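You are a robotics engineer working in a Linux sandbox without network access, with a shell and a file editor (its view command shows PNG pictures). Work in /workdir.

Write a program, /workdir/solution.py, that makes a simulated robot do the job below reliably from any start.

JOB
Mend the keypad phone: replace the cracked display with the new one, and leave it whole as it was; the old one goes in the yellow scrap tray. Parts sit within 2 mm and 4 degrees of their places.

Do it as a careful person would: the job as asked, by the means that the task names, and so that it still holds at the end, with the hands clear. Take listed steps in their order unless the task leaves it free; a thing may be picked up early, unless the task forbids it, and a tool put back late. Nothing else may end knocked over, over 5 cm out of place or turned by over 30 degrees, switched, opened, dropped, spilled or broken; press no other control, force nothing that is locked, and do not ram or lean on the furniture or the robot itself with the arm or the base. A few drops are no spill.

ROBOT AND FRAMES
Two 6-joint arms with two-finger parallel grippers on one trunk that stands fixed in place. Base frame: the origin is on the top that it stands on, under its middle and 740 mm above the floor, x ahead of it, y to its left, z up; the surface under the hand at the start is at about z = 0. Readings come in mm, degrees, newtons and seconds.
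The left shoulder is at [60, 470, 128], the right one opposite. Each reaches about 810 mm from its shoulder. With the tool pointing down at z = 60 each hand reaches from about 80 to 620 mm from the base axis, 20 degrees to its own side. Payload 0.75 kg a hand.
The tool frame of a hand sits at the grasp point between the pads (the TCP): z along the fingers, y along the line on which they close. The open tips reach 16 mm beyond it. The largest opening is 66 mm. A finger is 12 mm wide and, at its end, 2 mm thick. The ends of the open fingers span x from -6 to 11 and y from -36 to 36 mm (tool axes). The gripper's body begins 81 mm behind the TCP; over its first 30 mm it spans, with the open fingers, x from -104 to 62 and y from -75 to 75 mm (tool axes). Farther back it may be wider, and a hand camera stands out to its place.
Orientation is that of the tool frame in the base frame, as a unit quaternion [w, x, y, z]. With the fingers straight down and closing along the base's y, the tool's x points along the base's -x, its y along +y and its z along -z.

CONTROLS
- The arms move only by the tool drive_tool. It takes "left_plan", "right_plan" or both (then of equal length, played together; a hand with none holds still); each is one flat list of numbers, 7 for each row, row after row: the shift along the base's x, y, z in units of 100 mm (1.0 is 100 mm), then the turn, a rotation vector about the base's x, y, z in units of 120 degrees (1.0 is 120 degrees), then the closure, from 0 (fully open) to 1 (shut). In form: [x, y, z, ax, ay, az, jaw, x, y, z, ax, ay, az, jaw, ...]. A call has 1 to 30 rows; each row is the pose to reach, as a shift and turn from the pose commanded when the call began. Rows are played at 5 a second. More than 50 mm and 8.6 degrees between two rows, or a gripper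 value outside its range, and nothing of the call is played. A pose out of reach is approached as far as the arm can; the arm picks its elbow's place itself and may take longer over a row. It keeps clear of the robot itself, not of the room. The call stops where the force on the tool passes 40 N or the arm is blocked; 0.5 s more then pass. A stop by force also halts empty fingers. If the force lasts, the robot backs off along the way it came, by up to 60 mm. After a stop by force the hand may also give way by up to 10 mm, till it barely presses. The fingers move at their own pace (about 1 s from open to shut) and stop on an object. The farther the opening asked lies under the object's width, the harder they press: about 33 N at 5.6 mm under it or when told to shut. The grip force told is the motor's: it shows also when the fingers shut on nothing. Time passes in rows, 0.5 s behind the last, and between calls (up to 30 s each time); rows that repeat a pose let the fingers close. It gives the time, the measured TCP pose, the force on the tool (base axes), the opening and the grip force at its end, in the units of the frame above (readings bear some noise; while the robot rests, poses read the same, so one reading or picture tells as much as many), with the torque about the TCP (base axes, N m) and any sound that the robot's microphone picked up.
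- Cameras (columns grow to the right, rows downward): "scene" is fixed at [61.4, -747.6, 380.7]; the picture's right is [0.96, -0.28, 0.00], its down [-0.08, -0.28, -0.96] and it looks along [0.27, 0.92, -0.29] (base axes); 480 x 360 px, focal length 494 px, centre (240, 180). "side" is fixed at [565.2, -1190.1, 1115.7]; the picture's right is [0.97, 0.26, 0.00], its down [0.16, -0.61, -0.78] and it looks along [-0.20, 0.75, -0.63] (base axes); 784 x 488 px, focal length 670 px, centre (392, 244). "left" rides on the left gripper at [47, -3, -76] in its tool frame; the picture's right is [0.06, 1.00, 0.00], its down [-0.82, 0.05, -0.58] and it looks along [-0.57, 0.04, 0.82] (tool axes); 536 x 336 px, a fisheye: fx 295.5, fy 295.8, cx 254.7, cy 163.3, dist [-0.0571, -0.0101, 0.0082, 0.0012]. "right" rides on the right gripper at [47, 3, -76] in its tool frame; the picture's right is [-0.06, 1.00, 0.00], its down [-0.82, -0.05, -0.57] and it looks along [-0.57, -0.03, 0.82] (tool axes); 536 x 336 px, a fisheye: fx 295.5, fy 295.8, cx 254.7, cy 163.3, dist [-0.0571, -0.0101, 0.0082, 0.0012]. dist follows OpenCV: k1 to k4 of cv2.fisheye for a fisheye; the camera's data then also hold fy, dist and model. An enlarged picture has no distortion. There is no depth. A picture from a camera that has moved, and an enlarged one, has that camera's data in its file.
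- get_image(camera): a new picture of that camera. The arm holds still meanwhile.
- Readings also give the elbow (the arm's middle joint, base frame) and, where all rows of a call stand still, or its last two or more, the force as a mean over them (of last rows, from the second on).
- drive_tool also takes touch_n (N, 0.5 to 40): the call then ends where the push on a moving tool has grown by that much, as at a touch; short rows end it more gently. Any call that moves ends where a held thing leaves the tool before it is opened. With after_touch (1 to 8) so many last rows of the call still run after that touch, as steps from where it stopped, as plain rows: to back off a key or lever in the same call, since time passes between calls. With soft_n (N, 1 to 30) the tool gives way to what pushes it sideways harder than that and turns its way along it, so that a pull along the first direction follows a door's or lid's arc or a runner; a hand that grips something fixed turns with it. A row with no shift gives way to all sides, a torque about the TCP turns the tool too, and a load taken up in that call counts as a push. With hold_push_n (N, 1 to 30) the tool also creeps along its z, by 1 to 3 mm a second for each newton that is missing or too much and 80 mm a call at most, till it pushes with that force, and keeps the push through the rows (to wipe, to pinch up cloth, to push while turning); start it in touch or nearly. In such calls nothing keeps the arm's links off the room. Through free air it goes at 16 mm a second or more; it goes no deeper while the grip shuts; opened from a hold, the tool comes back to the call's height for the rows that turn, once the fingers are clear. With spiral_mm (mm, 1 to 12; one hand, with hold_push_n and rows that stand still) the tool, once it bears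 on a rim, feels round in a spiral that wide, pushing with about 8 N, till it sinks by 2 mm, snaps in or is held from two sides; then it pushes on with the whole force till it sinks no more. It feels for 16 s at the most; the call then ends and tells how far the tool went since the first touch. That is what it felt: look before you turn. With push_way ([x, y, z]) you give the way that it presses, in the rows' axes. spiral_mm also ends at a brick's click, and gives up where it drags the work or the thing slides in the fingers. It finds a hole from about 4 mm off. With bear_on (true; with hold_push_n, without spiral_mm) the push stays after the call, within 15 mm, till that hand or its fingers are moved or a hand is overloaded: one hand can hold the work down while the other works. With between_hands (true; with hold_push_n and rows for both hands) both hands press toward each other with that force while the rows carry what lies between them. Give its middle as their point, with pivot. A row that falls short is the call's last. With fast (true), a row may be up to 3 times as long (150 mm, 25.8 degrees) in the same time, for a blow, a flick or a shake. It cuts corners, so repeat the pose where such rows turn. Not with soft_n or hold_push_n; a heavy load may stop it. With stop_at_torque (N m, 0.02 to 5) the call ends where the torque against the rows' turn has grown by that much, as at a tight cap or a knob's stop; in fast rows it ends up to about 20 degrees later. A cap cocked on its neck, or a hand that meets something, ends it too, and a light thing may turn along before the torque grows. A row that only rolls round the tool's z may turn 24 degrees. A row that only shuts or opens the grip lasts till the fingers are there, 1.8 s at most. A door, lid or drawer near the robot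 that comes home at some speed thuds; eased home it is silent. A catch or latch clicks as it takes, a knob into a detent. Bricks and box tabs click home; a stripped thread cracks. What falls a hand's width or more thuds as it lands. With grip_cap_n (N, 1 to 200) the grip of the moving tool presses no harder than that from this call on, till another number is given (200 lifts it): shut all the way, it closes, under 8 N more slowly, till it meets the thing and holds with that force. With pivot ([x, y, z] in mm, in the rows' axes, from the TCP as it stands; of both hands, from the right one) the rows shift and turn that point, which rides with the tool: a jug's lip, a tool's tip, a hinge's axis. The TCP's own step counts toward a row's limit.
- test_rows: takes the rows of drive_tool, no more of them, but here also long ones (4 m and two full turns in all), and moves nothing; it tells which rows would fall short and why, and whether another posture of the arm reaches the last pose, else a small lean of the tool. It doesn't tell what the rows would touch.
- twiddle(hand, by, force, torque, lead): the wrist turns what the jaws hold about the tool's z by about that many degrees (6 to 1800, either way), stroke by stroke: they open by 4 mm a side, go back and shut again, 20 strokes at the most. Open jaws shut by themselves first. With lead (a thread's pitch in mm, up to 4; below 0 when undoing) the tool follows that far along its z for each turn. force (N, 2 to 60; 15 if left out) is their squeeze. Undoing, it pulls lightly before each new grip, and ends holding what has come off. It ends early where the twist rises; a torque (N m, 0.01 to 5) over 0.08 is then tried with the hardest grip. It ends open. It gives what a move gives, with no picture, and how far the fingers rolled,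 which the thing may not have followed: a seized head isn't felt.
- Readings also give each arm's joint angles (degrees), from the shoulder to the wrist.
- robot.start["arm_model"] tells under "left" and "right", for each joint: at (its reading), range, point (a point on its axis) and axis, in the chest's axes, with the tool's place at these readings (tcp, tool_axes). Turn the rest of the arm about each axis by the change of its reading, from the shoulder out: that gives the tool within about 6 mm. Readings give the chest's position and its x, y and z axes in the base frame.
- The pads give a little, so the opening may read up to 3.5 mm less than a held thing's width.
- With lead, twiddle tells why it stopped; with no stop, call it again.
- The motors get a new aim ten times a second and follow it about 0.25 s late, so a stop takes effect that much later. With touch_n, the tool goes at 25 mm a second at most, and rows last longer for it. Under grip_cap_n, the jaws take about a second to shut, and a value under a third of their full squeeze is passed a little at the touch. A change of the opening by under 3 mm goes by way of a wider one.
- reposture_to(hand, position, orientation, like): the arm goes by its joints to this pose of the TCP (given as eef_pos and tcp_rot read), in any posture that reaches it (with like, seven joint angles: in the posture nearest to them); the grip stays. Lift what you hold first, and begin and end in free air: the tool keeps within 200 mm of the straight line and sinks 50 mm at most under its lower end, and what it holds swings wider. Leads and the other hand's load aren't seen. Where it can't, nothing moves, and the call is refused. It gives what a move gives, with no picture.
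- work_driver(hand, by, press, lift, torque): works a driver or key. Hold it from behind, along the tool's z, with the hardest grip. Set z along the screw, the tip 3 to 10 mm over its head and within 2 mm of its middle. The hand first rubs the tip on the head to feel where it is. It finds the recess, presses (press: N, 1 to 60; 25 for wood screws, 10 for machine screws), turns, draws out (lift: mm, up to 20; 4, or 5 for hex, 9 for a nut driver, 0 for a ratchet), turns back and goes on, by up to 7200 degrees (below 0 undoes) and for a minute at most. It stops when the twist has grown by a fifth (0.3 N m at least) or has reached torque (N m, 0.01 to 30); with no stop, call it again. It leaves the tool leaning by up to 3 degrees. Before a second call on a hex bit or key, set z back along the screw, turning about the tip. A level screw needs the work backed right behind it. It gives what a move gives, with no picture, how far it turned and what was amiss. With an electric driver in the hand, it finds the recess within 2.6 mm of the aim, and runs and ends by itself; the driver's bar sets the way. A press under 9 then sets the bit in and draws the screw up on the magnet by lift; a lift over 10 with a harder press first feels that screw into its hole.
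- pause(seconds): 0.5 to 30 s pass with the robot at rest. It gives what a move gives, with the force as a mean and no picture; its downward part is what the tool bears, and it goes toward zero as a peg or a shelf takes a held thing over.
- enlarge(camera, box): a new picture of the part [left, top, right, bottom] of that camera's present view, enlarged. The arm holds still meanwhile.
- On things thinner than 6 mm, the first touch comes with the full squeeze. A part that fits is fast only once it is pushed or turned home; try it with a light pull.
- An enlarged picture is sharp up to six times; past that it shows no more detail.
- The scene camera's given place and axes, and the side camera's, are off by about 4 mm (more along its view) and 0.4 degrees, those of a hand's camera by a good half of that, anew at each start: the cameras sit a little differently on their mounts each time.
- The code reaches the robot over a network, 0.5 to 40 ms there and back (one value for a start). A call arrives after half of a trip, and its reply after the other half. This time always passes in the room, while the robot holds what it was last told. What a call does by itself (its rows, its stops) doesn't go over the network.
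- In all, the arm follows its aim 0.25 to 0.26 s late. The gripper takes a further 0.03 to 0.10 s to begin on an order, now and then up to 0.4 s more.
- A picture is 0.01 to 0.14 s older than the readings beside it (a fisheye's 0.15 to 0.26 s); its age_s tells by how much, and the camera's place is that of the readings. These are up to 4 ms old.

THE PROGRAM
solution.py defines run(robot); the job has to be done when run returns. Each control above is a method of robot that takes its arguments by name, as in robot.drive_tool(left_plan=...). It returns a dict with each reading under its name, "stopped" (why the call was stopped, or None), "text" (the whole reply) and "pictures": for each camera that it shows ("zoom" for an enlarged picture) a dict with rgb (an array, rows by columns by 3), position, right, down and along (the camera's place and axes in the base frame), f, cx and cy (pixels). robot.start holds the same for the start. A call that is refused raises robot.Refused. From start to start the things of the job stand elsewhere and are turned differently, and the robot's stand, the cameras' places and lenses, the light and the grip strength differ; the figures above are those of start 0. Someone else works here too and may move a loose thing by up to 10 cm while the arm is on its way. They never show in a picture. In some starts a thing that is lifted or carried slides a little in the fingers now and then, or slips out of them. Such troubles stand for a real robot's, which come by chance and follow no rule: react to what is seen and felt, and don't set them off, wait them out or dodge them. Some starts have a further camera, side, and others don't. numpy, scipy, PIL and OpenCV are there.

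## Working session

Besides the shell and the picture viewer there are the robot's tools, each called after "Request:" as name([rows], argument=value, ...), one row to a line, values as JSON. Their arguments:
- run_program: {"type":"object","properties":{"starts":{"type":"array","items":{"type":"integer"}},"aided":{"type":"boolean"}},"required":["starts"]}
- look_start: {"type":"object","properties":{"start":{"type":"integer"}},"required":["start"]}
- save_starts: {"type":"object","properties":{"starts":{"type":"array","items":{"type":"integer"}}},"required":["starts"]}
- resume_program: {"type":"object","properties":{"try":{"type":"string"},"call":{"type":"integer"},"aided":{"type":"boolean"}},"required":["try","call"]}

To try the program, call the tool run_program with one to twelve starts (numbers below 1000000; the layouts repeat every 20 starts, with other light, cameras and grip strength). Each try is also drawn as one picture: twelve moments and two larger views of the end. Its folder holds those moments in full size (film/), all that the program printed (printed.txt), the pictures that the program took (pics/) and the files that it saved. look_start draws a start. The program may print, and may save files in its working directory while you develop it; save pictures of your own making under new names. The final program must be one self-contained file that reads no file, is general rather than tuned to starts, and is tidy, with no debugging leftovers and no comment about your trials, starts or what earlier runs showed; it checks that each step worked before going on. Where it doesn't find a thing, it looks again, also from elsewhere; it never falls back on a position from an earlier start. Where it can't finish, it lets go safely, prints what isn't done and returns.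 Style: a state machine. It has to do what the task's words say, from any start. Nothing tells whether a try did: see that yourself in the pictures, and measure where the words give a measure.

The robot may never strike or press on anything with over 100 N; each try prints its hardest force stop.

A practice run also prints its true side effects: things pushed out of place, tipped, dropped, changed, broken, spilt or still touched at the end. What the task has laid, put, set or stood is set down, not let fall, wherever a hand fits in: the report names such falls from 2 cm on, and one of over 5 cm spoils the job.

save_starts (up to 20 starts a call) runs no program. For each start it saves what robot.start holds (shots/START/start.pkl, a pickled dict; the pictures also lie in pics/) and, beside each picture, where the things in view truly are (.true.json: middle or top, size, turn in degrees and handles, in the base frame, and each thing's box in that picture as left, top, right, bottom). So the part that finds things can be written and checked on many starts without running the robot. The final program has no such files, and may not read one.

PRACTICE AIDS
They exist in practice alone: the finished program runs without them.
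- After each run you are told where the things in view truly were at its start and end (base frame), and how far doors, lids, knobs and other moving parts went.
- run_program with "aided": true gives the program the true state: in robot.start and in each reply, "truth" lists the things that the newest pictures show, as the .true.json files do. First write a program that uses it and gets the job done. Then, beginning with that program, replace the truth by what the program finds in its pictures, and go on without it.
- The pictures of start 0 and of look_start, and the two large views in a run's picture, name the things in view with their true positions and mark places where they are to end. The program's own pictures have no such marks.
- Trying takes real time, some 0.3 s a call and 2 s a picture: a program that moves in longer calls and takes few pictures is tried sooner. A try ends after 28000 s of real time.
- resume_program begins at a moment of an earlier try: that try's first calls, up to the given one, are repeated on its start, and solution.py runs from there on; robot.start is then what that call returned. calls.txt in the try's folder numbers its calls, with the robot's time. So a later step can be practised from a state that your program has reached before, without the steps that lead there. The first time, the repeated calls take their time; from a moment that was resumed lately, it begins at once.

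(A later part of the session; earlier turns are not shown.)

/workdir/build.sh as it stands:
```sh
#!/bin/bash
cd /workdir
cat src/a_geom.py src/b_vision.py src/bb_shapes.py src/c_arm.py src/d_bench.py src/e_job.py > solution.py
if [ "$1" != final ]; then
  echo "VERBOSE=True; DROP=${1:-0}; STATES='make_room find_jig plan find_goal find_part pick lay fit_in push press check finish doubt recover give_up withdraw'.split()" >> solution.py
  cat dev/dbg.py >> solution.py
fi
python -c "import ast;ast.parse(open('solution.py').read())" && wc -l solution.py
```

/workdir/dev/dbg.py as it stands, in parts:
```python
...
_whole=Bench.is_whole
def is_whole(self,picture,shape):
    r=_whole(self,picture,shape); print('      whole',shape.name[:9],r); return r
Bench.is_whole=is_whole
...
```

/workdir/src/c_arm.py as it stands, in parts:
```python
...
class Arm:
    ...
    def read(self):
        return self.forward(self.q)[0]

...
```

```bash
cd /workdir && cat src/e_job.py
```

```text
# ---------------------------------------------------------------------------
# The job: a state machine that carries one part after another to its goal
# ---------------------------------------------------------------------------

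ASIDE, SCRAP, HOME = "aside", "scrap", "home"
CATCHES = {STACK: 1, PACK: 1, FRAME: 1, COVER: 2}
CLEAR_HEIGHT, GRIP_FORCE, SETBACKS = 58.0, 30.0, 14
LOOKOUTS = [(300, 290, 190), (270, 160, 190), (360, 400, 170), (390, 250, 170), (190, 190, 170),
            (330, 80, 150), (190, 70, 150)]


class Job:
    """Each state is a method that returns the next state."""

    def __init__(self, robot):
        self.robot, self.arm = robot, Arm(robot, "left")
        self.bench = Bench(self.arm)
        self.places = self.bench.places
        self.to_fit, self.fitted = [NEW, STACK, COVER], []
        self.scrapped, self.tray_checked = False, False
        self.lost, self.loose_on_top = {}, []
        self.part, self.purpose, self.goal = None, None, None
        self.catches, self.setbacks, self.misfits = 2, 0, 0

    def run(self):
        state = self.make_room
        while state:
            try:
                state = state()
            except Exception as trouble:
                print("Setback:", trouble)
                self.setbacks += 1
                state = self.recover if self.setbacks <= SETBACKS else self.give_up

    # Moves

    def move(self, *targets, **options):
        arm, part = self.arm, self.bench.held
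        done = arm.go(*targets, **options)
        if part and not self.grips(part):
            self.lost[part], self.bench.held = arm.tool @ self.bench.in_hand, None
            del self.places[part]
            raise Trouble("the %s left the fingers" % part.name)
        if not done:
            raise Trouble("the arm was stopped: %s" % arm.stopped)

    def grips(self, part):
        return -3.6 < self.arm.opening - part.width < 1.0

    def rise(self, height):
        """Lifts the fingertips straight up to this height, unless they are there."""
        if tip_of(self.arm.tool)[2] < height - 3:
            self.move(raised(self.arm.tool, height - tip_of(self.arm.tool)[2]), pace=8, free=False)

    def cross(self, *targets, pace=25.0):
        """Goes through the targets, turning the wrist the way round that its stops allow."""
        swing = heading(targets[0]) - heading(self.arm.tool)
        if abs(swing) > 150:
            self.move(moved(self.arm.tool, np.array((0, 0, 0, 0, 0, swing / 2))), pace=pace)
        self.move(*targets, pace=pace)

    def travel(self, target, height=CLEAR_HEIGHT, pace=28.0):
        """Goes up, across with the fingertips no lower than this, and down to the target."""
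        step = gap(self.arm.tool, target)
        if size(step[:2]) > 5 or abs(step[5]) > 10:
            self.rise(height)
            if tip_of(target)[2] < height - 3:
                self.cross(raised(target, height - tip_of(target)[2]), pace=pace)
        self.cross(target, pace=pace)

    def way_to(self, goal):
        """The places on the way of the held part, which crosses the jig's edge along its length.

        Should it slip there, it tips over its end, and its sides stay free for the fingers.
        """
        here, there = (self.bench.on_jig(place) for place in (self.places[self.part], goal))
        sides = [0 if JIG.spans(point) else int(np.sign(point[0])) for point in (here, there)]
        if self.part in (OLD, NEW):
            stations = [flat(0, 105)] if sides.count(0) == 1 else []
        elif sides[0] != sides[1]:
            stations = [flat(side * LAYBY, 0, 0, 90) for side in dict.fromkeys((sides[0], 0, sides[1]))]
        else:
            stations = []
        return [self.places[JIG] @ station for station in stations] + [goal]

    def carry(self, goal):
        """Carries the held part, just clear of the phone, to above its goal."""
        bench, height = self.bench, 36.0 if self.part in (OLD, NEW) else 41.0
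        lowest = self.part.corners(self.places[self.part])[:, 2].min()
        way = [level(self.places[self.part])] + self.way_to(goal)
        tools = [flat(*place[:2, 3], height, yaw_of(place)) @ inverse(bench.in_hand) for place in way]
        if tilt_of(self.places[self.part]) > 5:
            self.move(raised(self.arm.tool, max(18 - lowest, 1)), pace=5, free=False)
        self.move(tools[0], pace=8, free=False)
        self.cross(*tools[1:], pace=22)

    def touch_down(self, target, depths=(2, 5, 8, 11)):
        """Aims ever deeper under the target until the hand no longer follows."""
        reached = -np.inf
        for depth in depths:
            self.move(target @ flat(z=depth), pace=3, free=False)
            before, reached = reached, offset(target, self.arm.tool)[2]
            if reached < before + 0.8 and reached < depth - 2:
                break

    def release(self):
        self.arm.rest()
        part, self.bench.held = self.bench.held, None
        self.places[part] = self.arm.tool @ self.bench.in_hand
        self.arm.set_jaw(part.width + 2 * part.room)
        self.move(raised(self.arm.tool, 25), pace=5, free=False)

    def put_down(self):
        """Lowers what is between the fingers onto whatever is under it, and lets go."""
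        arm, part = self.arm, self.bench.held
        if part:
            self.lost[part], self.bench.held = arm.tool @ self.bench.in_hand, None
            del self.places[part]
        self.touch_down(arm.tool, range(4, int(tip_of(arm.tool)[2]) + 12, 4))
        arm.rest()
        arm.set_jaw(arm.opening + 8)

    # Finding things

    def view(self, shape):
        """Goes where the hand's camera has the thing in full view, and takes a picture."""
        place = level(self.places[shape])
        if shape is TRAY:
            place = flat(*place[:3, 3])
        height = max(shape.high[2] + 32, CLEAR_HEIGHT - place[2, 3])
        tools = [place @ facing(place) @ hand(0, y, height + up)
                 for y, up in ((shape.high[1] - 18, 0), (shape.high[1] - 35, 30), (0, 45))]
        self.travel(next((tool for tool in tools if self.arm.reaches(tool)), tools[0]))
        return self.bench.look()

    def seek_near(self, shape, last):
        """Looks round the place where a thing last was; it may have fallen there and lie aslant."""
        spin = level(last) @ facing(last)
        for along, back, yaw in ((0, 45, 0), (0, 35, -90), (-60, 45, 0), (60, 45, 0), (0, 35, 90)):
            centre = flat(*apply(spin, (0, along, 0))[:2], 0, yaw_of(spin))
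            tool = centre @ flat(yaw=yaw) @ hand(0, back, 100)
            if self.arm.reaches(tool) and -100 < heading(tool) < 150:
                self.travel(tool)
                planes = [raised(centre, z) for z in (1, 14, 27)]
                planes += [raised(centre, z) @ pose(axes=turn((pitch, 0, 0)))
                           for z in (0, 14, 28) for pitch in (-22, 22, -45, 45)]
                if self.bench.spot(self.bench.look(WIDE_VIEW), shape, planes[:1 if shape is TRAY else None], 60):
                    return True
        return False

    def seek(self, shape):
        """Looks for a thing: first round where it last was, then from one lookout after another."""
        last = self.places.pop(shape, self.lost.get(shape))
        if last is not None:
            self.lost[shape] = last
        self.arm.set_jaw(OPENING)
        found = last is not None and self.seek_near(shape, last)
        for x, y, z in LOOKOUTS:
            if not found:
                self.travel(hand(x, y, z), 100, 35)
                planes = [flat(x, y - 90, floor) for floor in ((0,) if shape in (JIG, TRAY) else (2, 18))]
                found = self.bench.spot(self.bench.look(WIDE_VIEW), shape, planes, 0.6 * z + 55)
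        if not found:
            raise Trouble("the %s was not found" % shape.name)
        self.lost.pop(shape, None)

    def measure(self, shape):
        """Measures a thing from close by; tells whether it lies, whole, about where it was expected."""
        for _ in range(3):
            before, picture = self.places[shape], self.view(shape)
            if not self.bench.confirm(picture, shape):
                return False
            if misfit(shape, self.places[shape], before)[0] < 8:
                break
        return not shape.pieces or self.bench.is_whole(picture, shape)

    def locate(self, shape):
        """Measures a thing, seeking it if it is not where it was; tells whether it is still in one piece."""
        if shape in self.places and self.measure(shape):
            return True
        if not shape.pieces:
            self.seek(shape)
            if not self.measure(shape):
                self.lost[shape] = self.places.pop(shape)
                raise Trouble("the %s could not be measured" % shape.name)
            return True
        last = self.lost[shape] = self.places.pop(shape, self.lost.get(shape))
        self.lost[BATTERY] = last @ inverse(shape.seat) @ BATTERY.seat
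        try:
            self.locate(BATTERY)
        finally:
            self.lost.pop(BATTERY, None)
        del self.lost[shape]
        self.places[shape] = self.places.pop(BATTERY) @ inverse(BATTERY.seat) @ shape.seat
        whole = self.measure(shape)
        while not whole:
            shape = self.split(shape)
            if not shape.pieces or self.measure(shape):
                break
        return whole

    def split(self, shape):
        """From now on the pieces of a pile are handled singly; the upper one is to be lifted off first."""
        upper, lower = shape.pieces
        index = self.to_fit.index(shape)
        self.to_fit[index:index + 1] = [lower, upper]
        self.lost[lower] = self.places.pop(shape)
        self.places[upper] = self.lost[lower] @ inverse(shape.seat) @ upper.seat
        self.loose_on_top = [upper]
        return upper

    # Judging

    def is_fast(self, part):
        """Whether the part's catch, if it has one, was heard to take: the frame's first, then the cover's."""
        while self.arm.sounds:
            self.catches = np.clip(self.catches + {"snap": 1, "pop": -1}.get(self.arm.sounds.pop(0), 0), 0, 2)
        return self.catches >= CATCHES.get(part, 0)

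    def has_arrived(self):
        place = self.places[self.part]
        if self.purpose == SCRAP:
            middle = apply(inverse(self.places[TRAY]), place[:3, 3])
            return bool(TRAY.spans(middle, -12)) and middle[2] < 16
        beside, above = misfit(self.part, place, self.goal)
        return self.purpose == HOME and beside < 1.3 and above < 1.3

    def topmost(self, thing):
        """The part that has to be lifted first to lay this thing free, or else the thing itself."""
        for _ in self.to_fit:
            thing = next((part for part in reversed(self.to_fit) if part is not thing and part in self.places
                          and thing in self.places and self.bench.lies_on(part, thing)), thing)
        return thing

    def choose_grip(self, part, spin):
        """The part's pose as the hand faces it, and the y, lowest z and highest z for the fingertips there.

        Where the two heights are the same, the fingertips rest on what lies under the part.
        """
        place = (level(self.places[part]) if tilt_of(self.places[part]) < 3 else self.places[part]) @ spin
        (ys, lowest, highest), half, offers = part.grip, part.width / 2, []
        for y in np.array(ys) * spin[1, 1]:
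            swept = self.bench.floor(part, place, y, half - 0.5, half + part.room)
            offers.append((max(swept, highest - 1.0, 0.5), len(offers), y, swept))
        _, _, y, swept = min(offers)
        floor = self.bench.floor(part, place, y, half + part.room - 0.5, half + part.room)
        if floor > max(min(lowest, 0) - 1.0, swept - 0.6) and floor > lowest - 1.5:
            return place, y, floor, floor
        return place, y, min(max(lowest, swept + 0.3), highest - 1.0), highest

    # States

    def make_room(self):
        other = Arm(self.robot, "right")
        other.go(pose((320, -330, 250), other.read[:3, :3]), pace=35)
        return self.find_jig

    def find_jig(self):
        arm, places = self.arm, self.places
        places.clear()
        arm.sightings.clear()
        arm.set_jaw(OPENING)
        for lookout in LOOKOUTS:
            self.travel(hand(*lookout), 100, 35)
            if arm.find_mount():
                break
        self.seek(JIG)
        places[COVER] = self.bench.seat_of(COVER)
        self.travel(places[JIG] @ hand(0, 62, 90))
        if not self.bench.confirm(arm.photo(), JIG):
            raise Trouble("the jig could not be measured")
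        seen = inverse(arm.camera) @ places[JIG]
        places[JIG] = flat(*places[JIG][:2, 3], 0, yaw_of(places[JIG]))
        arm.correct(places[JIG] @ inverse(seen) @ inverse(arm.mount), 1.0)
        places.update({part: self.bench.seat_of(part) for part in (OLD, STACK, COVER)})
        for yaw, back, height in ((0, 30, 60), (90, 70, 80)):
            self.travel(places[JIG] @ flat(yaw=yaw) @ hand(0, back, height))
            if not self.bench.sight_jig(arm.photo()):
                raise Trouble("the jig could not be measured")
        return self.plan

    def plan(self):
        """Chooses the next part and its purpose: what lies in the way is laid aside first."""
        while any(not self.is_fast(part) for part in self.fitted):
            self.to_fit.insert(0, self.fitted.pop())
        if not self.to_fit and self.scrapped:
            if self.tray_checked:
                return self.withdraw
            self.scrapped, self.tray_checked = False, True
        missing = [part for part in (*reversed(self.to_fit), OLD) if part in self.lost]
        if missing and not self.loose_on_top:
            self.locate(missing[0])
            return self.plan
        wanted = self.to_fit[0] if self.scrapped else OLD
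        in_the_way = self.loose_on_top + [part for part in reversed(self.to_fit) if part is not wanted
                                          and part in self.places and self.bench.lies_on(part, JIG)]
        self.part = self.topmost(in_the_way[0] if in_the_way else wanted)
        self.purpose = ASIDE if self.part is not wanted or in_the_way else HOME if self.scrapped else SCRAP
        return self.find_goal

    def find_goal(self):
        bench = self.bench
        self.arm.set_jaw(OPENING)
        if self.purpose == ASIDE:
            side = -1
            for _ in range(2):
                self.travel(self.places[JIG] @ hand(45 * side, 135, 190))
                bench.map_table(bench.look((30, 0, 480, 336)))
                self.goal = bench.free_place(self.part)
                if bench.on_jig(self.goal)[0] * side > 0:
                    break
                side = -side
        elif self.purpose == SCRAP:
            self.locate(TRAY)
            self.goal = flat(*self.places[TRAY][:2, 3], 4, yaw_of(self.places[JIG]))
        else:
            self.goal = bench.seat_of(self.part)
        return self.find_part

    def find_part(self):
        if not self.locate(self.part):
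            return self.plan
        return self.finish if self.has_arrived() else self.pick

    def reach_for(self, part, spin):
        """Lines the open fingers up over the part, then lowers them beside it; tells where they got to."""
        arm, bench = self.arm, self.bench
        place, y, _, highest = self.choose_grip(part, spin)
        hover = max(part.boxes[0, 1, 2], highest + 5) + 6
        self.travel(place @ hand(0, y, hover))
        for attempt in range(10):
            if not bench.confirm(bench.look(), part):
                raise Trouble("the %s is no longer where it was" % part.name)
            place, y, lowest, highest = self.choose_grip(part, spin)
            target, leeway = place @ hand(0, y, (lowest + highest) / 2), 0.1 * attempt
            if np.all(np.abs(tip_of(inverse(place) @ arm.tool)[:2] - (0, y)) < (2.0 + leeway, 4.0)):
                if lowest == highest:
                    self.touch_down(target)
                    leeway += 1.2
                else:
                    self.move(target, pace=4, free=False)
                x, y, z = tip_of(inverse(place) @ arm.tool)
                if abs(x) < 1.6 + leeway and lowest - leeway < z < highest + leeway:
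                    return hand(0, y, z)
                self.move(arm.tool @ flat(z=z - hover), pace=4, free=False)
            else:
                self.move(place @ hand(0, y, hover), pace=4)
        raise Trouble("the fingers did not get down beside the " + part.name)

    def pick(self):
        arm, bench, part = self.arm, self.bench, self.part
        spin = facing(self.places[part])
        arm.set_jaw(part.width + 2 * part.room)
        grip = self.reach_for(part, spin)
        arm.set_jaw(0, grip_cap_n=GRIP_FORCE)
        if not self.grips(part):
            raise Trouble("the fingers did not close on the " + part.name)
        bench.held, bench.in_hand = part, inverse(grip) @ spin
        self.move(raised(arm.tool, 20 if part is COVER else 14), pace=3, free=False)
        picture = bench.look()
        if part in CATCHES and self.is_fast(part):
            self.catches = CATCHES[part] - 1
        if part.pieces and not bench.is_whole(picture, part, 3.0):
            self.put_down()
            raise Trouble("the %s came apart" % part.name)
        if self.purpose == HOME and spin is HALF_TURN:
            self.purpose, self.goal = ASIDE, bench.free_place(part)
        return self.fit_in if self.purpose == HOME else self.lay

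    def lay(self):
        if self.purpose == SCRAP and heading(self.goal @ inverse(self.bench.in_hand)) > 150:
            self.goal = self.goal @ HALF_TURN
        self.carry(self.goal)
        picture = self.bench.look()
        if self.purpose == SCRAP and not self.bench.is_over_tray(picture):
            raise Trouble("the tray is no longer where it was")
        target = self.goal @ inverse(self.bench.in_hand)
        self.move(raised(target, 12), pace=8)
        self.touch_down(target)
        self.release()
        self.loose_on_top = [part for part in self.loose_on_top if part is not self.part]
        return self.check

    def line_up(self):
        """Brings the held part to stand just over its seat; tells whether it does."""
        bench, part, trim = self.bench, self.part, np.zeros(6)
        for attempt in range(6):
            self.move(moved(raised(self.goal, part.rim + 6.5) @ inverse(bench.in_hand), trim), pace=4)
            bench.look()
            if misfit(part, self.places[part], self.goal)[0] < 1.2 + 0.15 * attempt:
                return True
            trim = np.clip(-0.3 * gap(self.goal, self.places[part]) * (1, 1, 0, 0, 0, 1), -0.6, 0.6)
        return False

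    def sink(self):
        """Sets the held part on its guides and slides it lightly toward the seat; tells whether it sank in."""
        bench, part = self.bench, self.part
        seated, trim = self.goal @ inverse(bench.in_hand), np.array((0, 0, part.rim - 3.0, 0, 0, 0))
        for _ in range(5):
            self.move(moved(seated, trim), pace=2, free=False)
            bench.look()
            if part is COVER and not self.is_fast(FRAME):
                raise Trouble("the catch of the battery frame came undone")
            beside, above = misfit(part, self.places[part], self.goal)
            if beside < 0.8 and above < max(part.rim - 2, 2) or max(beside, above) < 1.0:
                return True
            if part in CATCHES and self.is_fast(part):
                return True
            miss = gap(self.goal, self.places[part])
            if beside > 2.5 or miss[2] > part.rim + 1.5:
                break
            trim = np.clip(trim - 0.7 * miss * (1, 1, 0, 0, 0, 1), -2.5, 2.5)
            trim[2] = miss[2] - 3.5
        self.move(raised(self.arm.tool, 10), pace=4, free=False)
        return False

    def fit_in(self):
        self.carry(self.goal)
        for _ in range(6):
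            if self.line_up() and self.sink():
                return self.push
        self.misfits += 1
        raise Trouble("the %s did not go into its seat" % self.part.name)

    def push(self):
        """Pushes straight down, harder and harder, until the catch takes, and lets go."""
        seated = raised(self.arm.tool, -gap(self.goal, self.places[self.part])[2])
        for depth in (4, 8, 12):
            if not self.is_fast(self.part):
                self.move(raised(seated, -depth), pace=3, free=False)
        self.release()
        return self.check

    def press(self):
        """Presses the seated part home with shut fingers; a cover that then lies flush is fast."""
        part = self.part
        top = self.goal @ hand(0, -12 * (part is STACK), 1.3 if part is FRAME else part.high[2])
        self.arm.set_jaw(0, grip_cap_n=10)
        self.travel(raised(top, 10))
        for depth in (5, 10, 16, 22):
            if not self.is_fast(part):
                self.move(raised(top, -depth), pace=3, free=False)
        self.move(raised(top, 25), pace=5, free=False)
        if part is COVER and self.is_fast(FRAME) and not self.is_fast(COVER):
            self.arm.set_jaw(OPENING)
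            self.catches += self.measure(COVER) and gap(self.goal, self.places[COVER])[2] < 0.5
        if self.is_fast(part):
            return self.check
        self.misfits, self.loose_on_top = self.misfits + 1, [part]
        raise Trouble("the catch of the %s did not take" % part.name)

    def check(self):
        self.arm.set_jaw(OPENING)
        if not self.locate(self.part):
            return self.plan
        if self.has_arrived():
            return self.finish
        if self.purpose == ASIDE:
            return self.doubt if self.misfits > 1 else self.plan
        self.misfits += self.purpose == HOME
        raise Trouble("the %s does not lie in its place" % self.part.name)

    def finish(self):
        if not self.is_fast(self.part):
            return self.press
        if self.purpose == SCRAP:
            self.scrapped = True
        else:
            self.fitted.append(self.to_fit.pop(0))
        self.misfits = 0
        return self.plan

    def doubt(self):
        """A part would not go in: a pile is taken apart, and the part under it is looked at again."""
        self.misfits = 0
        if self.part.pieces:
            self.split(self.part)
        if self.fitted:
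            self.to_fit.insert(0, self.fitted.pop())
        return self.plan

    def recover(self):
        """Lays aside what the hand still holds, or else gets the fingers clear; then plans afresh."""
        arm = self.arm
        if self.bench.held and self.purpose != ASIDE:
            self.purpose, self.goal = ASIDE, self.bench.free_place(self.part)
            self.move(raised(arm.tool, 8), pace=4, free=False)
            self.bench.look()
            return self.lay
        if arm.jaw == 1 and arm.opening > 3:
            self.put_down()
        self.rise(CLEAR_HEIGHT)
        return self.plan if self.part else self.find_jig

    def give_up(self):
        if not self.scrapped:
            print("Not done: the cracked display is not known to be in the scrap tray.")
        for part in self.to_fit:
            print("Not done: the %s is not fitted." % part.name)
        try:
            if self.arm.jaw == 1 and self.arm.opening > 3:
                self.put_down()
            self.withdraw()
        except Exception as trouble:
            print("The hand could not be withdrawn:", trouble)

    def withdraw(self):
        self.rise(140)


def run(robot):
    Job(robot).run()
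```

```bash
cd /workdir && python - <<'E'
s=open('dev/dbg.py').read()
s=s.replace("""def is_whole(self,picture,shape):
    r=_whole(self,picture,shape);""","""def is_whole(self,picture,shape,*a):
    r=_whole(self,picture,shape,*a);""")
open('dev/dbg.py','w').write(s)
E
./build.sh 0 && python -c "import solution" && cat dev/summ.py dev/seg.sh dev/sub.py; rm -f log.txt
```

```text
1544 solution.py
import sys,glob,re
for d in sorted(glob.glob('/workdir/runs/%s_start*'%sys.argv[1]),key=lambda s:int(s.split('start')[1])):
    T=open(d+'/log.txt').read().split('\n'); out=[]; st=None; n=0
    for l in T:
        m=re.match(r'([A-Z_]+) (.*) t=(\d+)',l)
        if m and m[1]!='END':
            if st in('FIT_IN',): out[-1]+='(%d)'%n
            st=m[1]; n=0
            if st in ('PICK','FIT_IN','PRESS','DOUBT','GIVE_UP'): out.append({'PICK':'| %s>%s@%s'%({'battery cover':'cov','board with frame and battery':'stack','cracked display':'old','new display':'new','frame with battery':'pack','circuit board':'board','battery frame':'frame'}.get(m[2][:-6].strip() if m[2][-1]!='e' or m[2][-2]=='d' else m[2][:-5],m[2][:4]),m[2].split()[-1][0],m[3])}.get(st,st.lower()))
        elif l.startswith('    go'): n+=1
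        elif l.startswith(('Setback','Traceback','END','The hand')) or 'Error' in l: out.append('**'+l.replace('Setback: the ','').replace('board with frame and battery','stack')+'**')
        elif '>>' in l: out.append('<'+re.sub(r"heard: |[\[\]']|stopped in row \d+ \(left hand\): |; the commanded.*","",l.split(None,2)[2])+'>')
    print(d.split('/')[-1],' '.join(out))
#!/bin/bash
# seg.sh run t0 t1 : compact log between two times
python - "$@" <<'P'
import sys,re
run,t0,t1=sys.argv[1],float(sys.argv[2]),float(sys.argv[3]); t=0
for l in open('/workdir/runs/%s/log.txt'%run):
    m=re.search(r'(?:go |t=|>> )(\d+\.?\d*)',l)
    if m: t=float(m[1])
    if t0<=t<=t1 and 'stops so far: 1\']' not in l and not re.search(r'#\d+ jig',l):
        l=re.sub(r' err \[.*','',l.rstrip()); l=re.sub(r'(-?\d+\.\d+|-?\d+\.)(?=[ \]])',lambda m:'%.1f'%float(m[0]),l); l=re.sub(r' +',' ',l).replace('[ ','[').replace(' ]',']').replace('-0.0','0').replace('.0 ',' ').replace('.0]',']')
        print(l[:210])
P
def sub(f,a,b):
    f='/workdir/src/'+f if not f.startswith(('dev','/')) else f
    s=open(f).read(); assert s.count(a)==1,(f,a,s.count(a)); open(f,'w').write(s.replace(a,b))
```

Request:
run_program(starts=[35,39], aided=true)

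```text
start 35: the program ran to its end; ended at 329 s after 188 calls; force stops 0; side effects: none; picture: runs/026_start35/film.png
truly, at the start (base frame, mm): new display middle [233.0, 170.0, 14.0], turned -90.0 degrees; front shell middle [263.0, -20.0, 24.0], turned -90.0 degrees; battery cover middle [263.0, -20.0, 29.0], turned -90.0 degrees; yellow scrap tray top [338.0, 136.0, 4.0], turned -13.0 degrees; scrap tray middle [338.0, 136.0, 12.0], turned 167.0 degrees; leaflet middle [566.0, -107.0, 133.0], turned -91.0 degrees; wide camera middle [335.0, -435.0, 15.0], turned -90.0 degrees; card reader middle [391.0, -435.0, 15.0], turned -90.0 degrees; loudspeaker middle [279.0, -435.0, 15.0], turned -90.0 degrees; headphone socket middle [223.0, -435.0, 16.0], turned -90.0 degrees
truly, at the end (base frame, mm): new display middle [263.0, 6.0, 24.0], turned -90.0 degrees; front shell middle [263.0, -20.0, 24.0], turned -90.0 degrees; battery cover middle [263.0, -20.0, 29.0], turned -90.0 degrees; cracked display middle [337.0, 136.0, 6.0], turned -90.0 degrees; yellow scrap tray top [338.0, 136.0, 4.0], turned -13.0 degrees; scrap tray middle [338.0, 136.0, 12.0], turned 167.0 degrees; wide camera middle [335.0, -435.0, 15.0], turned -90.0 degrees; loudspeaker middle [279.0, -435.0, 15.0], turned -90.0 degrees; card reader middle [391.0, -435.0, 15.0], turned -90.0 degrees; headphone socket middle [223.0, -435.0, 16.0], turned -90.0 degrees; zoom camera middle [335.0, -493.0, 15.0], turned -90.0 degrees; vibration motor middle [279.0, -493.0, 15.0], turned -90.0 degrees; camera bezel middle [391.0, -493.0, 15.0], turned -90.0 degrees; small parts board middle [316.0, -493.0, 7.0], turned -90.0 degrees; earpiece middle [223.0, -493.0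, 15.0], turned -90.0 degrees; chip shield middle [335.0, -551.0, 15.0], turned -90.0 degrees
END t=329 steps left 0, pictures 48

start 39: the program ran to its end; ended at 212 s after 116 calls; force stops 0; side effects: none; picture: runs/026_start39/film.png
truly, at the start (base frame, mm): new display middle [233.0, 170.0, 14.0], turned -90.0 degrees; front shell middle [263.0, -20.0, 24.0], turned -90.0 degrees; battery cover middle [263.0, -20.0, 29.0], turned -90.0 degrees; yellow scrap tray top [368.0, 195.0, 4.0], turned 90.0 degrees; leaflet middle [564.0, -70.0, 133.0], turned -83.0 degrees; scrap tray middle [368.0, 195.0, 12.0], turned -90.0 degrees; wide camera middle [335.0, -435.0, 15.0], turned -90.0 degrees; loudspeaker middle [279.0, -435.0, 15.0], turned -90.0 degrees; card reader middle [391.0, -435.0, 15.0], turned -90.0 degrees; headphone socket middle [223.0, -435.0, 16.0], turned -90.0 degrees; zoom camera middle [335.0, -493.0, 15.0], turned -90.0 degrees
truly, at the end (base frame, mm): new display middle [233.0, 170.0, 14.0], turned -90.0 degrees; keypad middle [263.0, -45.0, 24.0], turned -90.0 degrees; circuit board middle [369.0, -20.0, 3.0], turned 0.0 degrees; block battery middle [160.0, -29.0, 4.0], turned 1.0 degrees; front shell middle [263.0, -20.0, 24.0], turned -90.0 degrees; battery frame middle [158.0, -29.0, 2.0], turned 1.0 degrees; battery cover middle [160.0, 33.0, 7.0], turned 0.0 degrees; cracked display middle [263.0, 6.0, 24.0], turned -90.0 degrees; yellow scrap tray top [368.0, 195.0, 4.0], turned 90.0 degrees; leaflet middle [564.0, -70.0, 133.0], turned -83.0 degrees; scrap tray middle [368.0, 195.0, 12.0], turned -90.0 degrees; wide camera middle [335.0, -435.0, 15.0], turned -90.0 degrees; loudspeaker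 middle [279.0, -435.0, 15.0], turned -90.0 degrees; card reader middle [391.0, -435.0, 15.0], turned -90.0 degrees; headphone socket middle [223.0, -435.0, 16.0], turned -90.0 degrees; zoom camera middle [335.0, -493.0, 15.0], turned -90.0 degrees
Not done: the cracked display is not known to be in the scrap tray.
Not done: the new display is not fitted.
Not done: the circuit board is not fitted.
Not done: the frame with battery is not fitted.
Not done: the battery cover is not fitted.
END t=212 steps left 5, pictures 34
```

```bash
cd /workdir && python dev/summ.py 026 | cut -c1-2500; dev/seg.sh 026_start39 0 215 | cut -c1-190 | head -230
```

```text
026_start35 | cov>a@42 <pop> | stack>a@90 <pop> | old>s@150 | new>h@196 fit_in(4) | stack>h@236 fit_in <snap>(4) | cov>h@280 fit_in(4) <snap> **END t=329 steps left 0, pictures 48**
026_start39 | cov>a@41 <pop> <pop> | pack>a@116 | board>a@172 **Setback: a place is out of the arm's reach** **Setback: a place is out of the arm's reach** **Setback: a place is out of the arm's reach** **Setback: a place is out of the arm's reach** **Setback: a place is out of the arm's reach** **Setback: a place is out of the arm's reach** **Setback: a place is out of the arm's reach** **Setback: a place is out of the arm's reach** **Setback: a place is out of the arm's reach** **Setback: a place is out of the arm's reach** **Setback: a place is out of the arm's reach** **Setback: a place is out of the arm's reach** **Setback: a place is out of the arm's reach** **Setback: a place is out of the arm's reach** **Setback: a place is out of the arm's reach** give_up **The hand could not be withdrawn: a place is out of the arm's reach** **END t=212 steps left 5, pictures 34**
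MAKE_ROOM t=0
FIND_JIG t=3
 go 10.4 [300 290 190] miss [0.2 0.8 -0.1 -0.2 -0.1 -0.2] F [2.3 -1.5 0.8] w 65.9
 go 13 [300 290 190] miss [-1.2 -0.7 -0.7 0 0.2 -0.1] F [-2 1.8 -1.4] w 65.9
 go 18.4 [270 160 190] miss [-1.5 -0.6 -1 0.2 -0.1 -0.2] F [-0.5 2.9 -1.2] w 65.9
 go 24.1 [0 62 90] miss [-0.7 -0.3 -1 0.2 0.2 -0.1] F [-1.3 3.8 -1.2] w 65.9
 go 27.6 [0 30 60] miss [-0.1 0.3 -0.9 0.2 -0.3 -0.2] F [-2.5 4.2 -0.2] w 65.9
 go 32.1 [-70 0 80] miss [-0.2 -1 -0.8 -0.1 0.4 0.1] F [-1.1 1 -1.3] w 65.9
PLAN t=32
FIND_GOAL battery cover aside t=32
 go 37.9 [-45 135 190] miss [0.1 0 -1.1 0.2 0.1 0.5] F [1 -2.9 0.1] w 65.9
FIND_PART battery cover aside t=38
 go 41.2 [0 38 68] miss [-0.6 0.1 -0.4 -0.1 0.1 -0.1] F [-1.7 4.1 0] w 65.9
 #7 battery c n177 s1 at [-0.1 -0.1 21.9 0 0 0]
 T: new display [-30, 190, 14] y0 t0; battery cover [0, 0, 29] y0 t0; scrap tray [105, 215, 12] y0 t0
PICK battery cover aside t=41
 go 44.9 [-0.1 -0.1 58] miss [-0.9 0.2 -0.8 -0.1 0.1 0] F [-1.5 3.9 -1.6] w 62.1
 go 46.8 [-0.1 -0.1 41.9] miss [-0.4 -0.9 -1.4 -0.1 0.2 0.1] F [0.7 -0.1 1.8] w 62.1
 #8 battery c n146 s1 at [-0.1 0 22.1 0 0.1 0]
 go 49.1 [-0.1 0 27.3] miss [-0.4 0 -0.7 0.3 0.2 0] F [0.2 0.8 0.9] w 62.1
 >> 53.1 ['heard: pop']
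 go 53.1 [-0.1 0.3 45.2] miss [0 -0.2 -0.6 0.2 0.1 0.1] F [-0.6 0.6 -1.4] w 47.0
 #9 battery c n127 s1 at [-0.2 0 41.4 0.1 0 0]
 T: new display [-30, 190, 14] y0 t0; battery cover [0, 0, 48] y0 t0; scrap tray [105, 215, 12] y0 t0
LAY battery cover aside t=53
 go 55.9 [-3 15.8 44.3] miss [-0.9 0.1 -0.4 0.3 0.2 -0.1] F [0.7 -0.1 1.2] w 47.0
 >> 62.5 ['heard: pop']
 go 63.4 [-105.1 70 44.3] miss [-1.6 -0.3 -0.5 0.1 0.2 0.2] F [0.9 -4.7 -0.5] w 47.0
 #10 battery c n127 s1 at [-106.7 69.9 40.6 0.4 0.2 90.2]
 go 65.8 [-105.1 70 15.2] miss [-1.2 0.2 0.5 0.1 0.4 0] F [0.1 0.7 1.1] w 47.0
 go 68.1 [-105.1 70 1.2] miss [-0.4 -1.6 9.1 -0.3 0.1 0] F [-0.7 2.7 16.9] w 47.0
 go 70.2 [-105.1 70 -1.8] miss [-0.2 -2 12.1 -0.7 -0.2 0.2] F [-0.6 3.7 18.4] w 47.0
 go 75 [-105.5 67.3 35.6] miss [0.4 -0.9 0.2 0 0 0] F [-0.8 0.4 -2.2] w 61.8
CHECK battery cover aside t=75
 go 78.2 [-105.4 65.8 58] miss [0.1 -0.4 0.1 0 0 0] F [0.1 0.6 -1.5] w 65.9
 go 80.4 [-143.6 67.9 58] miss [0 0.2 -0.4 -0.2 0.1 0.1] F [0.7 -4.4 -0.4] w 65.9
 #11 battery c n175 s1 at [-104.7 69.2 7.6 -0.3 -1.1 90.5]
 T: new display [-30, 190, 14] y0 t0; circuit board [0, 0, 29] y0 t0; block battery [8, -18, 31] y27 t0; battery frame [7, -16, 29] y27 t0; battery cover [-103, 53, 7] y90 t0; cracked displa
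PLAN battery cover aside t=80
FIND_GOAL board with frame and battery aside t=80
 go 86.1 [-45 135 190] miss [0.1 -0.4 0.4 0 -0.1 0.1] F [-0.8 -0.6 -2.6] w 65.9
FIND_PART board with frame and battery aside t=86
 go 89.5 [0 32 65.6] miss [-0.6 -1.5 0.4 -0.3 -0.2 -0.6] F [-2.8 4.6 -0.8] w 65.9
 #13 board wit n143 s0.5 at [-0.4 0.1 27.6 -2.9 0 -0.1]
 #13 board wit* n139 s0.5 at [0 0.1 27.7 -2.8 -0.8 0.5]
 #13 board wit n143 s0.5 at [-0.4 0.1 27.6 -3 -0.1 -0.1]
 go 95.2 [0 25.4 100] miss [0.5 -0.3 0.3 -0.1 -0.1 -0.1] F [0.2 -1.2 -1] w 65.9
 #14 battery* n122 s1 at [8.1 -18.3 27.4 0.1 -0.2 26.7]
 #14 battery n122 s1 at [8.1 -18.3 27.4 0.1 -0.2 26.7]
 #14 battery* n0 s0 at [10.8 -23.8 27 -0.1 -0.1 -153.3]
 #14 battery n0 s0 at [10.8 -23.9 27 -0.2 -0.1 -153.3]
 #14 battery* n23 s1 at [10.1 -24.1 18.3 -0.1 1.8 25.8]
 #14 battery n122 s1 at [8.1 -18.3 27.3 0 -0.1 26.7]
 #14 battery* n0 s0 at [12.6 -29 18.9 -2 -0.1 -154.2]
 #14 battery n0 s0 at [10.8 -23.9 26.9 -0.2 -0.2 -153.4]
 #14 battery* n48 s0.8 at [7 -25.2 25.2 -65.6 17.8 22.1]
 #14 battery n50 s0.8 at [7 -23.8 27.5 -66.4 17.5 21.9]
 #14 battery* n0 s0 at [10 -29.4 27.6 -22.4 -87.7 -130.8]
 #14 battery n0 s0 at [10 -27.4 30.7 -21.9 -89.1 -130]
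 #14 battery* n57 s1 at [8.1 -18.7 26.7 -0.4 -0.1 26.8]
 #14 battery n122 s1 at [8.1 -18.3 27.4 0.1 -0.2 26.7]
 #14 battery* n0 s0 at [10.7 -23.9 26.6 1.8 -2.9 -152.6]
 #14 battery n0 s0 at [10.8 -23.9 27 -0.2 -0.1 -153.3]
 #14 battery* n122 s1 at [8.1 -18.4 27.2 -0.1 0 26.7]
 #14 battery n122 s1 at [8.1 -18.3 27.4 0.1 -0.2 26.7]
 #14 battery* n0 s0 at [12.8 -31.3 14.3 -4.9 -30.6 -152]
 #14 battery n0 s0 at [11 -24.7 23.7 4.6 -18.1 -152.1]
 #14 battery* n39 s0.8 at [9 -24.1 17.5 -43.3 8.1 21.1]
 #14 battery n44 s0.8 at [7.3 -24.7 26.4 -66.6 16.7 22.3]
 #14 battery* n0 s0 at [12 -30.2 18.4 -8.8 -61.2 -146.4]
 #14 battery n0 s0 at [11.4 -28.4 21.1 -8.4 -60.4 -146.7]
 go 101.1 [4.5 -11.1 64.4] miss [-0.4 -0.2 -0.1 0.2 0 -0.1] F [-2.8 5.7 -1] w 65.9
 #15 battery n122 s1 at [8 -18.4 27.6 -0.1 -0.1 26.7]
 go 103.5 [-15.1 27.7 64.5] miss [-0.6 -0.1 -0.8 0.1 0.1 0] F [2.3 -5.7 -0.8] w 65.9
 #16 board wit n164 s0.6 at [-0.6 -1.1 24.9 -0.2 0 26.6]
 #16 board wit* n164 s0.6 at [-0.6 -1.1 24.9 -0.2 0 26.6]
 #16 board wit n165 s0.6 at [-0.6 -1.1 24.9 -0.2 0 26.6]
 go 107.9 [0.8 -4.1 64.6] miss [-0.4 0.5 0.1 -0.1 -0.2 -0.1] F [-2.9 5.4 -0.8] w 65.9
 #17 frame wit n143 s0.9 at [7.2 -16.6 26.2 -0.2 0 26.6]
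 whole frame wit True
 T: new display [-30, 190, 14] y0 t0; circuit board [0, 0, 29] y0 t0; block battery [8, -18, 31] y27 t0; battery frame [7, -16, 29] y27 t0; battery cover [-103, 53, 7] y90 t0; scrap tray [10
PLAN board with frame and battery aside t=108
FIND_GOAL frame with battery aside t=108
 go 112.4 [-45 135 190] miss [-1.1 0.2 1.3 -0.2 0 0.1] F [1.9 -3.7 1.4] w 65.9
FIND_PART frame with battery aside t=112
 go 116.1 [0.9 -4.1 64.6] miss [-0.3 0.7 -0.7 0.1 -0.1 -0.4] F [-2.1 5.5 -0.1] w 65.9
 #19 frame wit n142 s0.9 at [7.2 -16.7 26.1 -0.1 -0.1 26.6]
 whole frame wit True
 T: new display [-30, 190, 14] y0 t0; circuit board [0, 0, 29] y0 t0; block battery [8, -18, 31] y27 t0; battery frame [7, -16, 29] y27 t0; battery cover [-103, 53, 7] y90 t0; scrap tray [10
PICK frame with battery aside t=116
 go 119.7 [0.9 -4.2 40] miss [0.3 0.8 -1.3 0.3 0 0] F [0.8 -0.4 1] w 49.9
 #20 frame wit n148 s1 at [7.1 -16.7 26.3 -0.2 0 26.6]
 go 121.9 [0.9 -4.2 28] miss [-0.9 0 -0.8 0 0.3 0.1] F [0.6 0.1 1.4] w 49.9
 go 126 [0.8 -3.2 41] miss [-0.3 -0.2 -2.5 0.1 0.2 0] F [0 -0.2 -1.3] w 39.7
 #21 frame wit n130 s0.8 at [7.2 -17.4 37.9 -0.5 0.1 25.5]
 whole frame wit True
 T: new display [-30, 190, 14] y0 t0; circuit board [0, 0, 29] y0 t0; block battery [8, -19, 42] y25 t1; battery frame [7, -17, 41] y25 t1; battery cover [-103, 53, 7] y90 t0; scrap tray [10
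LAY frame with battery aside t=126
 go 127.6 [0.6 -3.4 41.8] miss [0.4 0.4 -0.5 0.1 0 0] F [-2.2 5.1 -0.5] w 39.7
 go 132.8 [-120.4 -10 41.8] miss [-1.9 -0.8 -0.5 0 0.3 0.3] F [-1.2 4.7 -0.8] w 39.7
 #22 frame wit n131 s0.8 at [-107.1 -10.6 40.5 0.2 0.2 90.3]
 go 135.2 [-120.3 -10 12.7] miss [0.1 -0.4 -0.7 0.3 0.1 -0.1] F [0.4 -1.1 0.4] w 39.7
 go 137.3 [-120.4 -10 -1.3] miss [0.1 -0.4 1.4 0.1 -0.1 0.2] F [0.3 -1.8 5.7] w 39.7
 go 138.8 [-120.4 -10.1 -4.3] miss [0.2 -0.8 4.5 0 0.1 0.3] F [0.2 1.7 12] w 39.7
 go 143.6 [-119.9 -10.4 25.7] miss [-0.1 0.3 0 0.1 0.1 0] F [-0.8 -0.4 -2.5] w 49.6
CHECK frame with battery aside t=144
 go 147 [-119 -9.4 58] miss [1.2 -1.1 1.8 -0.4 -0.2 0] F [-0.4 0.6 -1.6] w 65.6
 #23 frame wit n145 s0.9 at [-104.3 -8.7 -0.6 -0.5 -1.3 90.7]
 whole frame wit True
 T: new display [-30, 190, 14] y0 t0; circuit board [0, 0, 29] y0 t0; block battery [-103, -9, 4] y91 t0; battery frame [-105, -9, 2] y91 t0; battery cover [-103, 53, 7] y90 t0; cracked disp
PLAN frame with battery aside t=147
 go 151.9 [-21 39.3 100] miss [0.2 -0.1 2.1 -0.1 0 0.3] F [-1.2 0.5 -1.7] w 65.6
 #24 circuit b* n257 s1 at [0.3 -0.1 24.6 -0.7 -0.1 0]
 #24 circuit b n257 s1 at [0.3 -0.1 24.6 -0.7 -0.1 0]
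 #24 circuit b* n199 s0.8 at [0.3 -0.1 24.8 0.9 0.8 180]
 #24 circuit b n199 s0.8 at [0.3 -0.1 24.8 0.9 0.8 180]
 #24 circuit b* n150 s0.8 at [0.1 -0.9 26.2 -7 2.7 -1.5]
 #24 circuit b n225 s1 at [0.3 -0.2 24.5 -0.7 -0.2 -0.1]
 #24 circuit b* n106 s0.5 at [-0.2 -3.9 28.7 11.2 18.5 173.6]
 #24 circuit b n117 s0.5 at [0.1 -8.2 26.1 2.1 12.8 178.4]
 #24 circuit b* n257 s1 at [0.3 -0.1 24.6 -0.7 -0.1 0]
 #24 circuit b n257 s1 at [0.3 -0.1 24.6 -0.7 -0.1 0]
 #24 circuit b* n199 s0.8 at [0.3 -0.1 24.8 0.9 0.8 180]
 #24 circuit b n199 s0.8 at [0.3 -0.1 24.8 0.9 0.8 180]
 #24 circuit b* n71 s1 at [0.9 0.7 23.4 -3.5 1.6 -1.2]
 #24 circuit b n221 s1 at [0.3 -0.2 24.5 -0.7 -0.2 0]
 #24 circuit b* n88 s0.6 at [0.6 -3.4 26 16 27.5 170.6]
 #24 circuit b n113 s0.6 at [0.2 -5.6 22.8 8.9 30 173.8]
 #24 circuit b* n257 s1 at [0.3 -0.1 24.5 -0.7 -0.2 0]
 #24 circuit b n257 s1 at [0.3 -0.1 24.6 -0.7 -0.1 0]
 #24 circuit b* n23 s0.7 at [2.9 -6.9 0.8 -4.4 41.9 173.7]
 #24 circuit b n43 s0.7 at [0.2 -5.2 3 6.4 49.6 171.2]
 #24 circuit b* n206 s1 at [0.4 -0.1 23.9 0.3 -0.9 0.2]
 #24 circuit b n257 s1 at [0.3 -0.1 24.6 -0.7 -0.1 0]
 #24 circuit b* n112 s0.6 at [1.4 1.4 17 6.4 18.5 -177.8]
 #24 circuit b n65 s1 at [1.4 -0.2 19.9 7.7 5.1 -178.8]
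 go 161 [0.3 31.9 62.6] miss [2.3 -0.5 1 -0.2 -0.4 -0.1] F [-1.4 2 -0.2] w 65.6
 #25 circuit b n243 s0.9 at [-0.3 0 25.4 -0.3 0 0]
 T: new display [-30, 190, 14] y0 t0; circuit board [0, 0, 29] y0 t0; block battery [-103, -9, 4] y91 t0; battery frame [-105, -9, 2] y91 t0; battery cover [-103, 53, 7] y90 t0; scrap tray [
PLAN frame with battery aside t=161
FIND_GOAL circuit board aside t=161
 go 165.3 [-45 135 190] miss [0.1 -0.4 -0.1 -0.2 0.1 0] F [1.6 -2.7 1.1] w 65.6
 go 168.2 [45 135 190] miss [0.5 0.4 0.5 0.2 0 0.1] F [-3.7 3.2 -1.6] w 65.6
FIND_PART circuit board aside t=168
 go 171.6 [-0.3 32 63.4] miss [0.1 0.5 -0.2 -0.2 0 0] F [-1.9 4.3 -1.3] w 65.6
 #28 circuit b n233 s0.9 at [-0.3 -0.1 25.4 -0.2 -0.1 0]
 T: new display [-30, 190, 14] y0 t0; circuit board [0, 0, 29] y0 t0; block battery [-103, -9, 4] y91 t0; battery frame [-105, -9, 2] y91 t0; battery cover [-103, 53, 7] y90 t0; scrap tray [
PICK circuit board aside t=172
 go 175.5 [-0.3 -12.1 58] miss [-0.1 -0.1 -0.8 0 0 0.3] F [-1.5 6.1 -0.6] w 54.7
 go 177.4 [-0.3 -12.1 36.6] miss [-0.2 0.7 -2 0.2 0.1 0] F [0.7 -0.6 0.9] w 54.7
 #29 circuit b n150 s0.9 at [-0.3 0.3 25.7 -0.5 -0.1 -0.1]
 go 179.6 [-0.3 -11.7 24.4] miss [-0.3 0.8 -1.6 0.1 0 0] F [0.8 -1.3 1] w 54.7
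 go 181.7 [-0.6 -10.9 36.9] miss [-0.2 0.8 -2.1 0.2 0.2 -0.2] F [0.4 -0.9 -2.6] w 54.7
 #30 circuit b n154 s0.9 at [-0.3 0.3 25.7 -0.5 0.1 0]
 go 183.8 [-0.3 -11.7 24.4] miss [-0.2 0.9 -2.2 0.3 0.1 0.1] F [-0.3 1.5 0.4] w 54.7
 go 186 [-0.5 -10.8 36.9] miss [-0.4 0.5 -2.4 0.2 0 0] F [-0.2 0.8 -2.3] w 54.7
 #31 circuit b n154 s0.9 at [-0.3 0.3 25.7 -0.5 0 0]
 go 188.1 [-0.3 -11.7 24.4] miss [0.1 1.3 -0.5 0.4 0.1 -0.1] F [0.7 0.2 0.6] w 54.7
 go 192 [-0.3 -10.7 36.2] miss [-0.3 0.7 -1.9 0 0.1 -0.1] F [0.1 -0.3 -2] w 39.4
 #32 circuit b n101 s0.7 at [-0.7 0.8 38.1 -1.7 0.2 -0.4]
 #32 circuit b* n119 s0.8 at [-0.5 0.8 37.7 -0.5 0.1 -0.1]
 T: new display [-30, 190, 14] y0 t0; circuit board [-1, 1, 41] y0 t0; block battery [-103, -9, 4] y91 t0; battery frame [-105, -9, 2] y91 t0; battery cover [-103, 53, 7] y90 t0; scrap tray 
LAY circuit board aside t=192
 go 194.1 [-0.6 -9.8 37.5] miss [0.1 0.7 -1.5 0 0 0.1] F [-2 6 -0.3] w 39.4
 go 199.6 [115.8 0 37.5] miss [1.4 2.6 -0.5 -0.2 0.1 0.4] F [-4.4 6 -0.2] w 39.4
 #33 circuit b n118 s0.8 at [106.2 2.4 39.6 -2.6 -2.8 90.7]
 go 202 [116 -0.1 8.8] miss [1 -0.1 -1.5 0.1 -0.3 -0.2] F [2 -2.2 -0.3] w 39.4
 go 204.1 [115.8 -0.1 -5.2] miss [0.5 -0.7 5.7 -0.2 -0.3 -0.1] F [4.4 -6.2 3.7] w 39.4
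 go 206.1 [115.6 -0.1 -8.2] miss [0.7 -0.6 8.7 -0.4 -0.3 0] F [-3.9 5.8 10.1] w 39.4
 go 210.8 [116 -2.8 25.8] miss [0.5 -0.3 -1 0.1 0 -0.1] F [-4.5 6 -0.3] w 54.4
CHECK circuit board aside t=211
 T: new display [-30, 190, 14] y0 t0; circuit board [107, 3, 43] y90 t2; battery cover [-103, 53, 7] y90 t0; scrap tray [105, 215, 12] y0 t0
Setback: a place is out of the arm's reach
RECOVER circuit board aside t=212
Setback: a place is out of the arm's reach
RECOVER circuit board aside t=212
Setback: a place is out of the arm's reach
RECOVER circuit board aside t=212
Setback: a place is out of the arm's reach
RECOVER circuit board aside t=212
Setback: a place is out of the arm's reach
RECOVER circuit board aside t=212
Setback: a place is out of the arm's reach
RECOVER circuit board aside t=212
Setback: a place is out of the arm's reach
RECOVER circuit board aside t=212
Setback: a place is out of the arm's reach
RECOVER circuit board aside t=212
Setback: a place is out of the arm's reach
RECOVER circuit board aside t=212
Setback: a place is out of the arm's reach
RECOVER circuit board aside t=212
Setback: a place is out of the arm's reach
RECOVER circuit board aside t=212
Setback: a place is out of the arm's reach
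RECOVER circuit board aside t=212
Setback: a place is out of the arm's reach
RECOVER circuit board aside t=212
Setback: a place is out of the arm's reach
RECOVER circuit board aside t=212
Setback: a place is out of the arm's reach
GIVE_UP circuit board aside t=212
Not done: the cracked display is not known to be in the scrap tray.
Not done: the new display is not fitted.
Not done: the circuit board is not fitted.
Not done: the frame with battery is not fitted.
Not done: the battery cover is not fitted.
WITHDRAW circuit board aside t=212
The hand could not be withdrawn: a place is out of the arm's reach
END t=212 steps left 5, pictures 34
```

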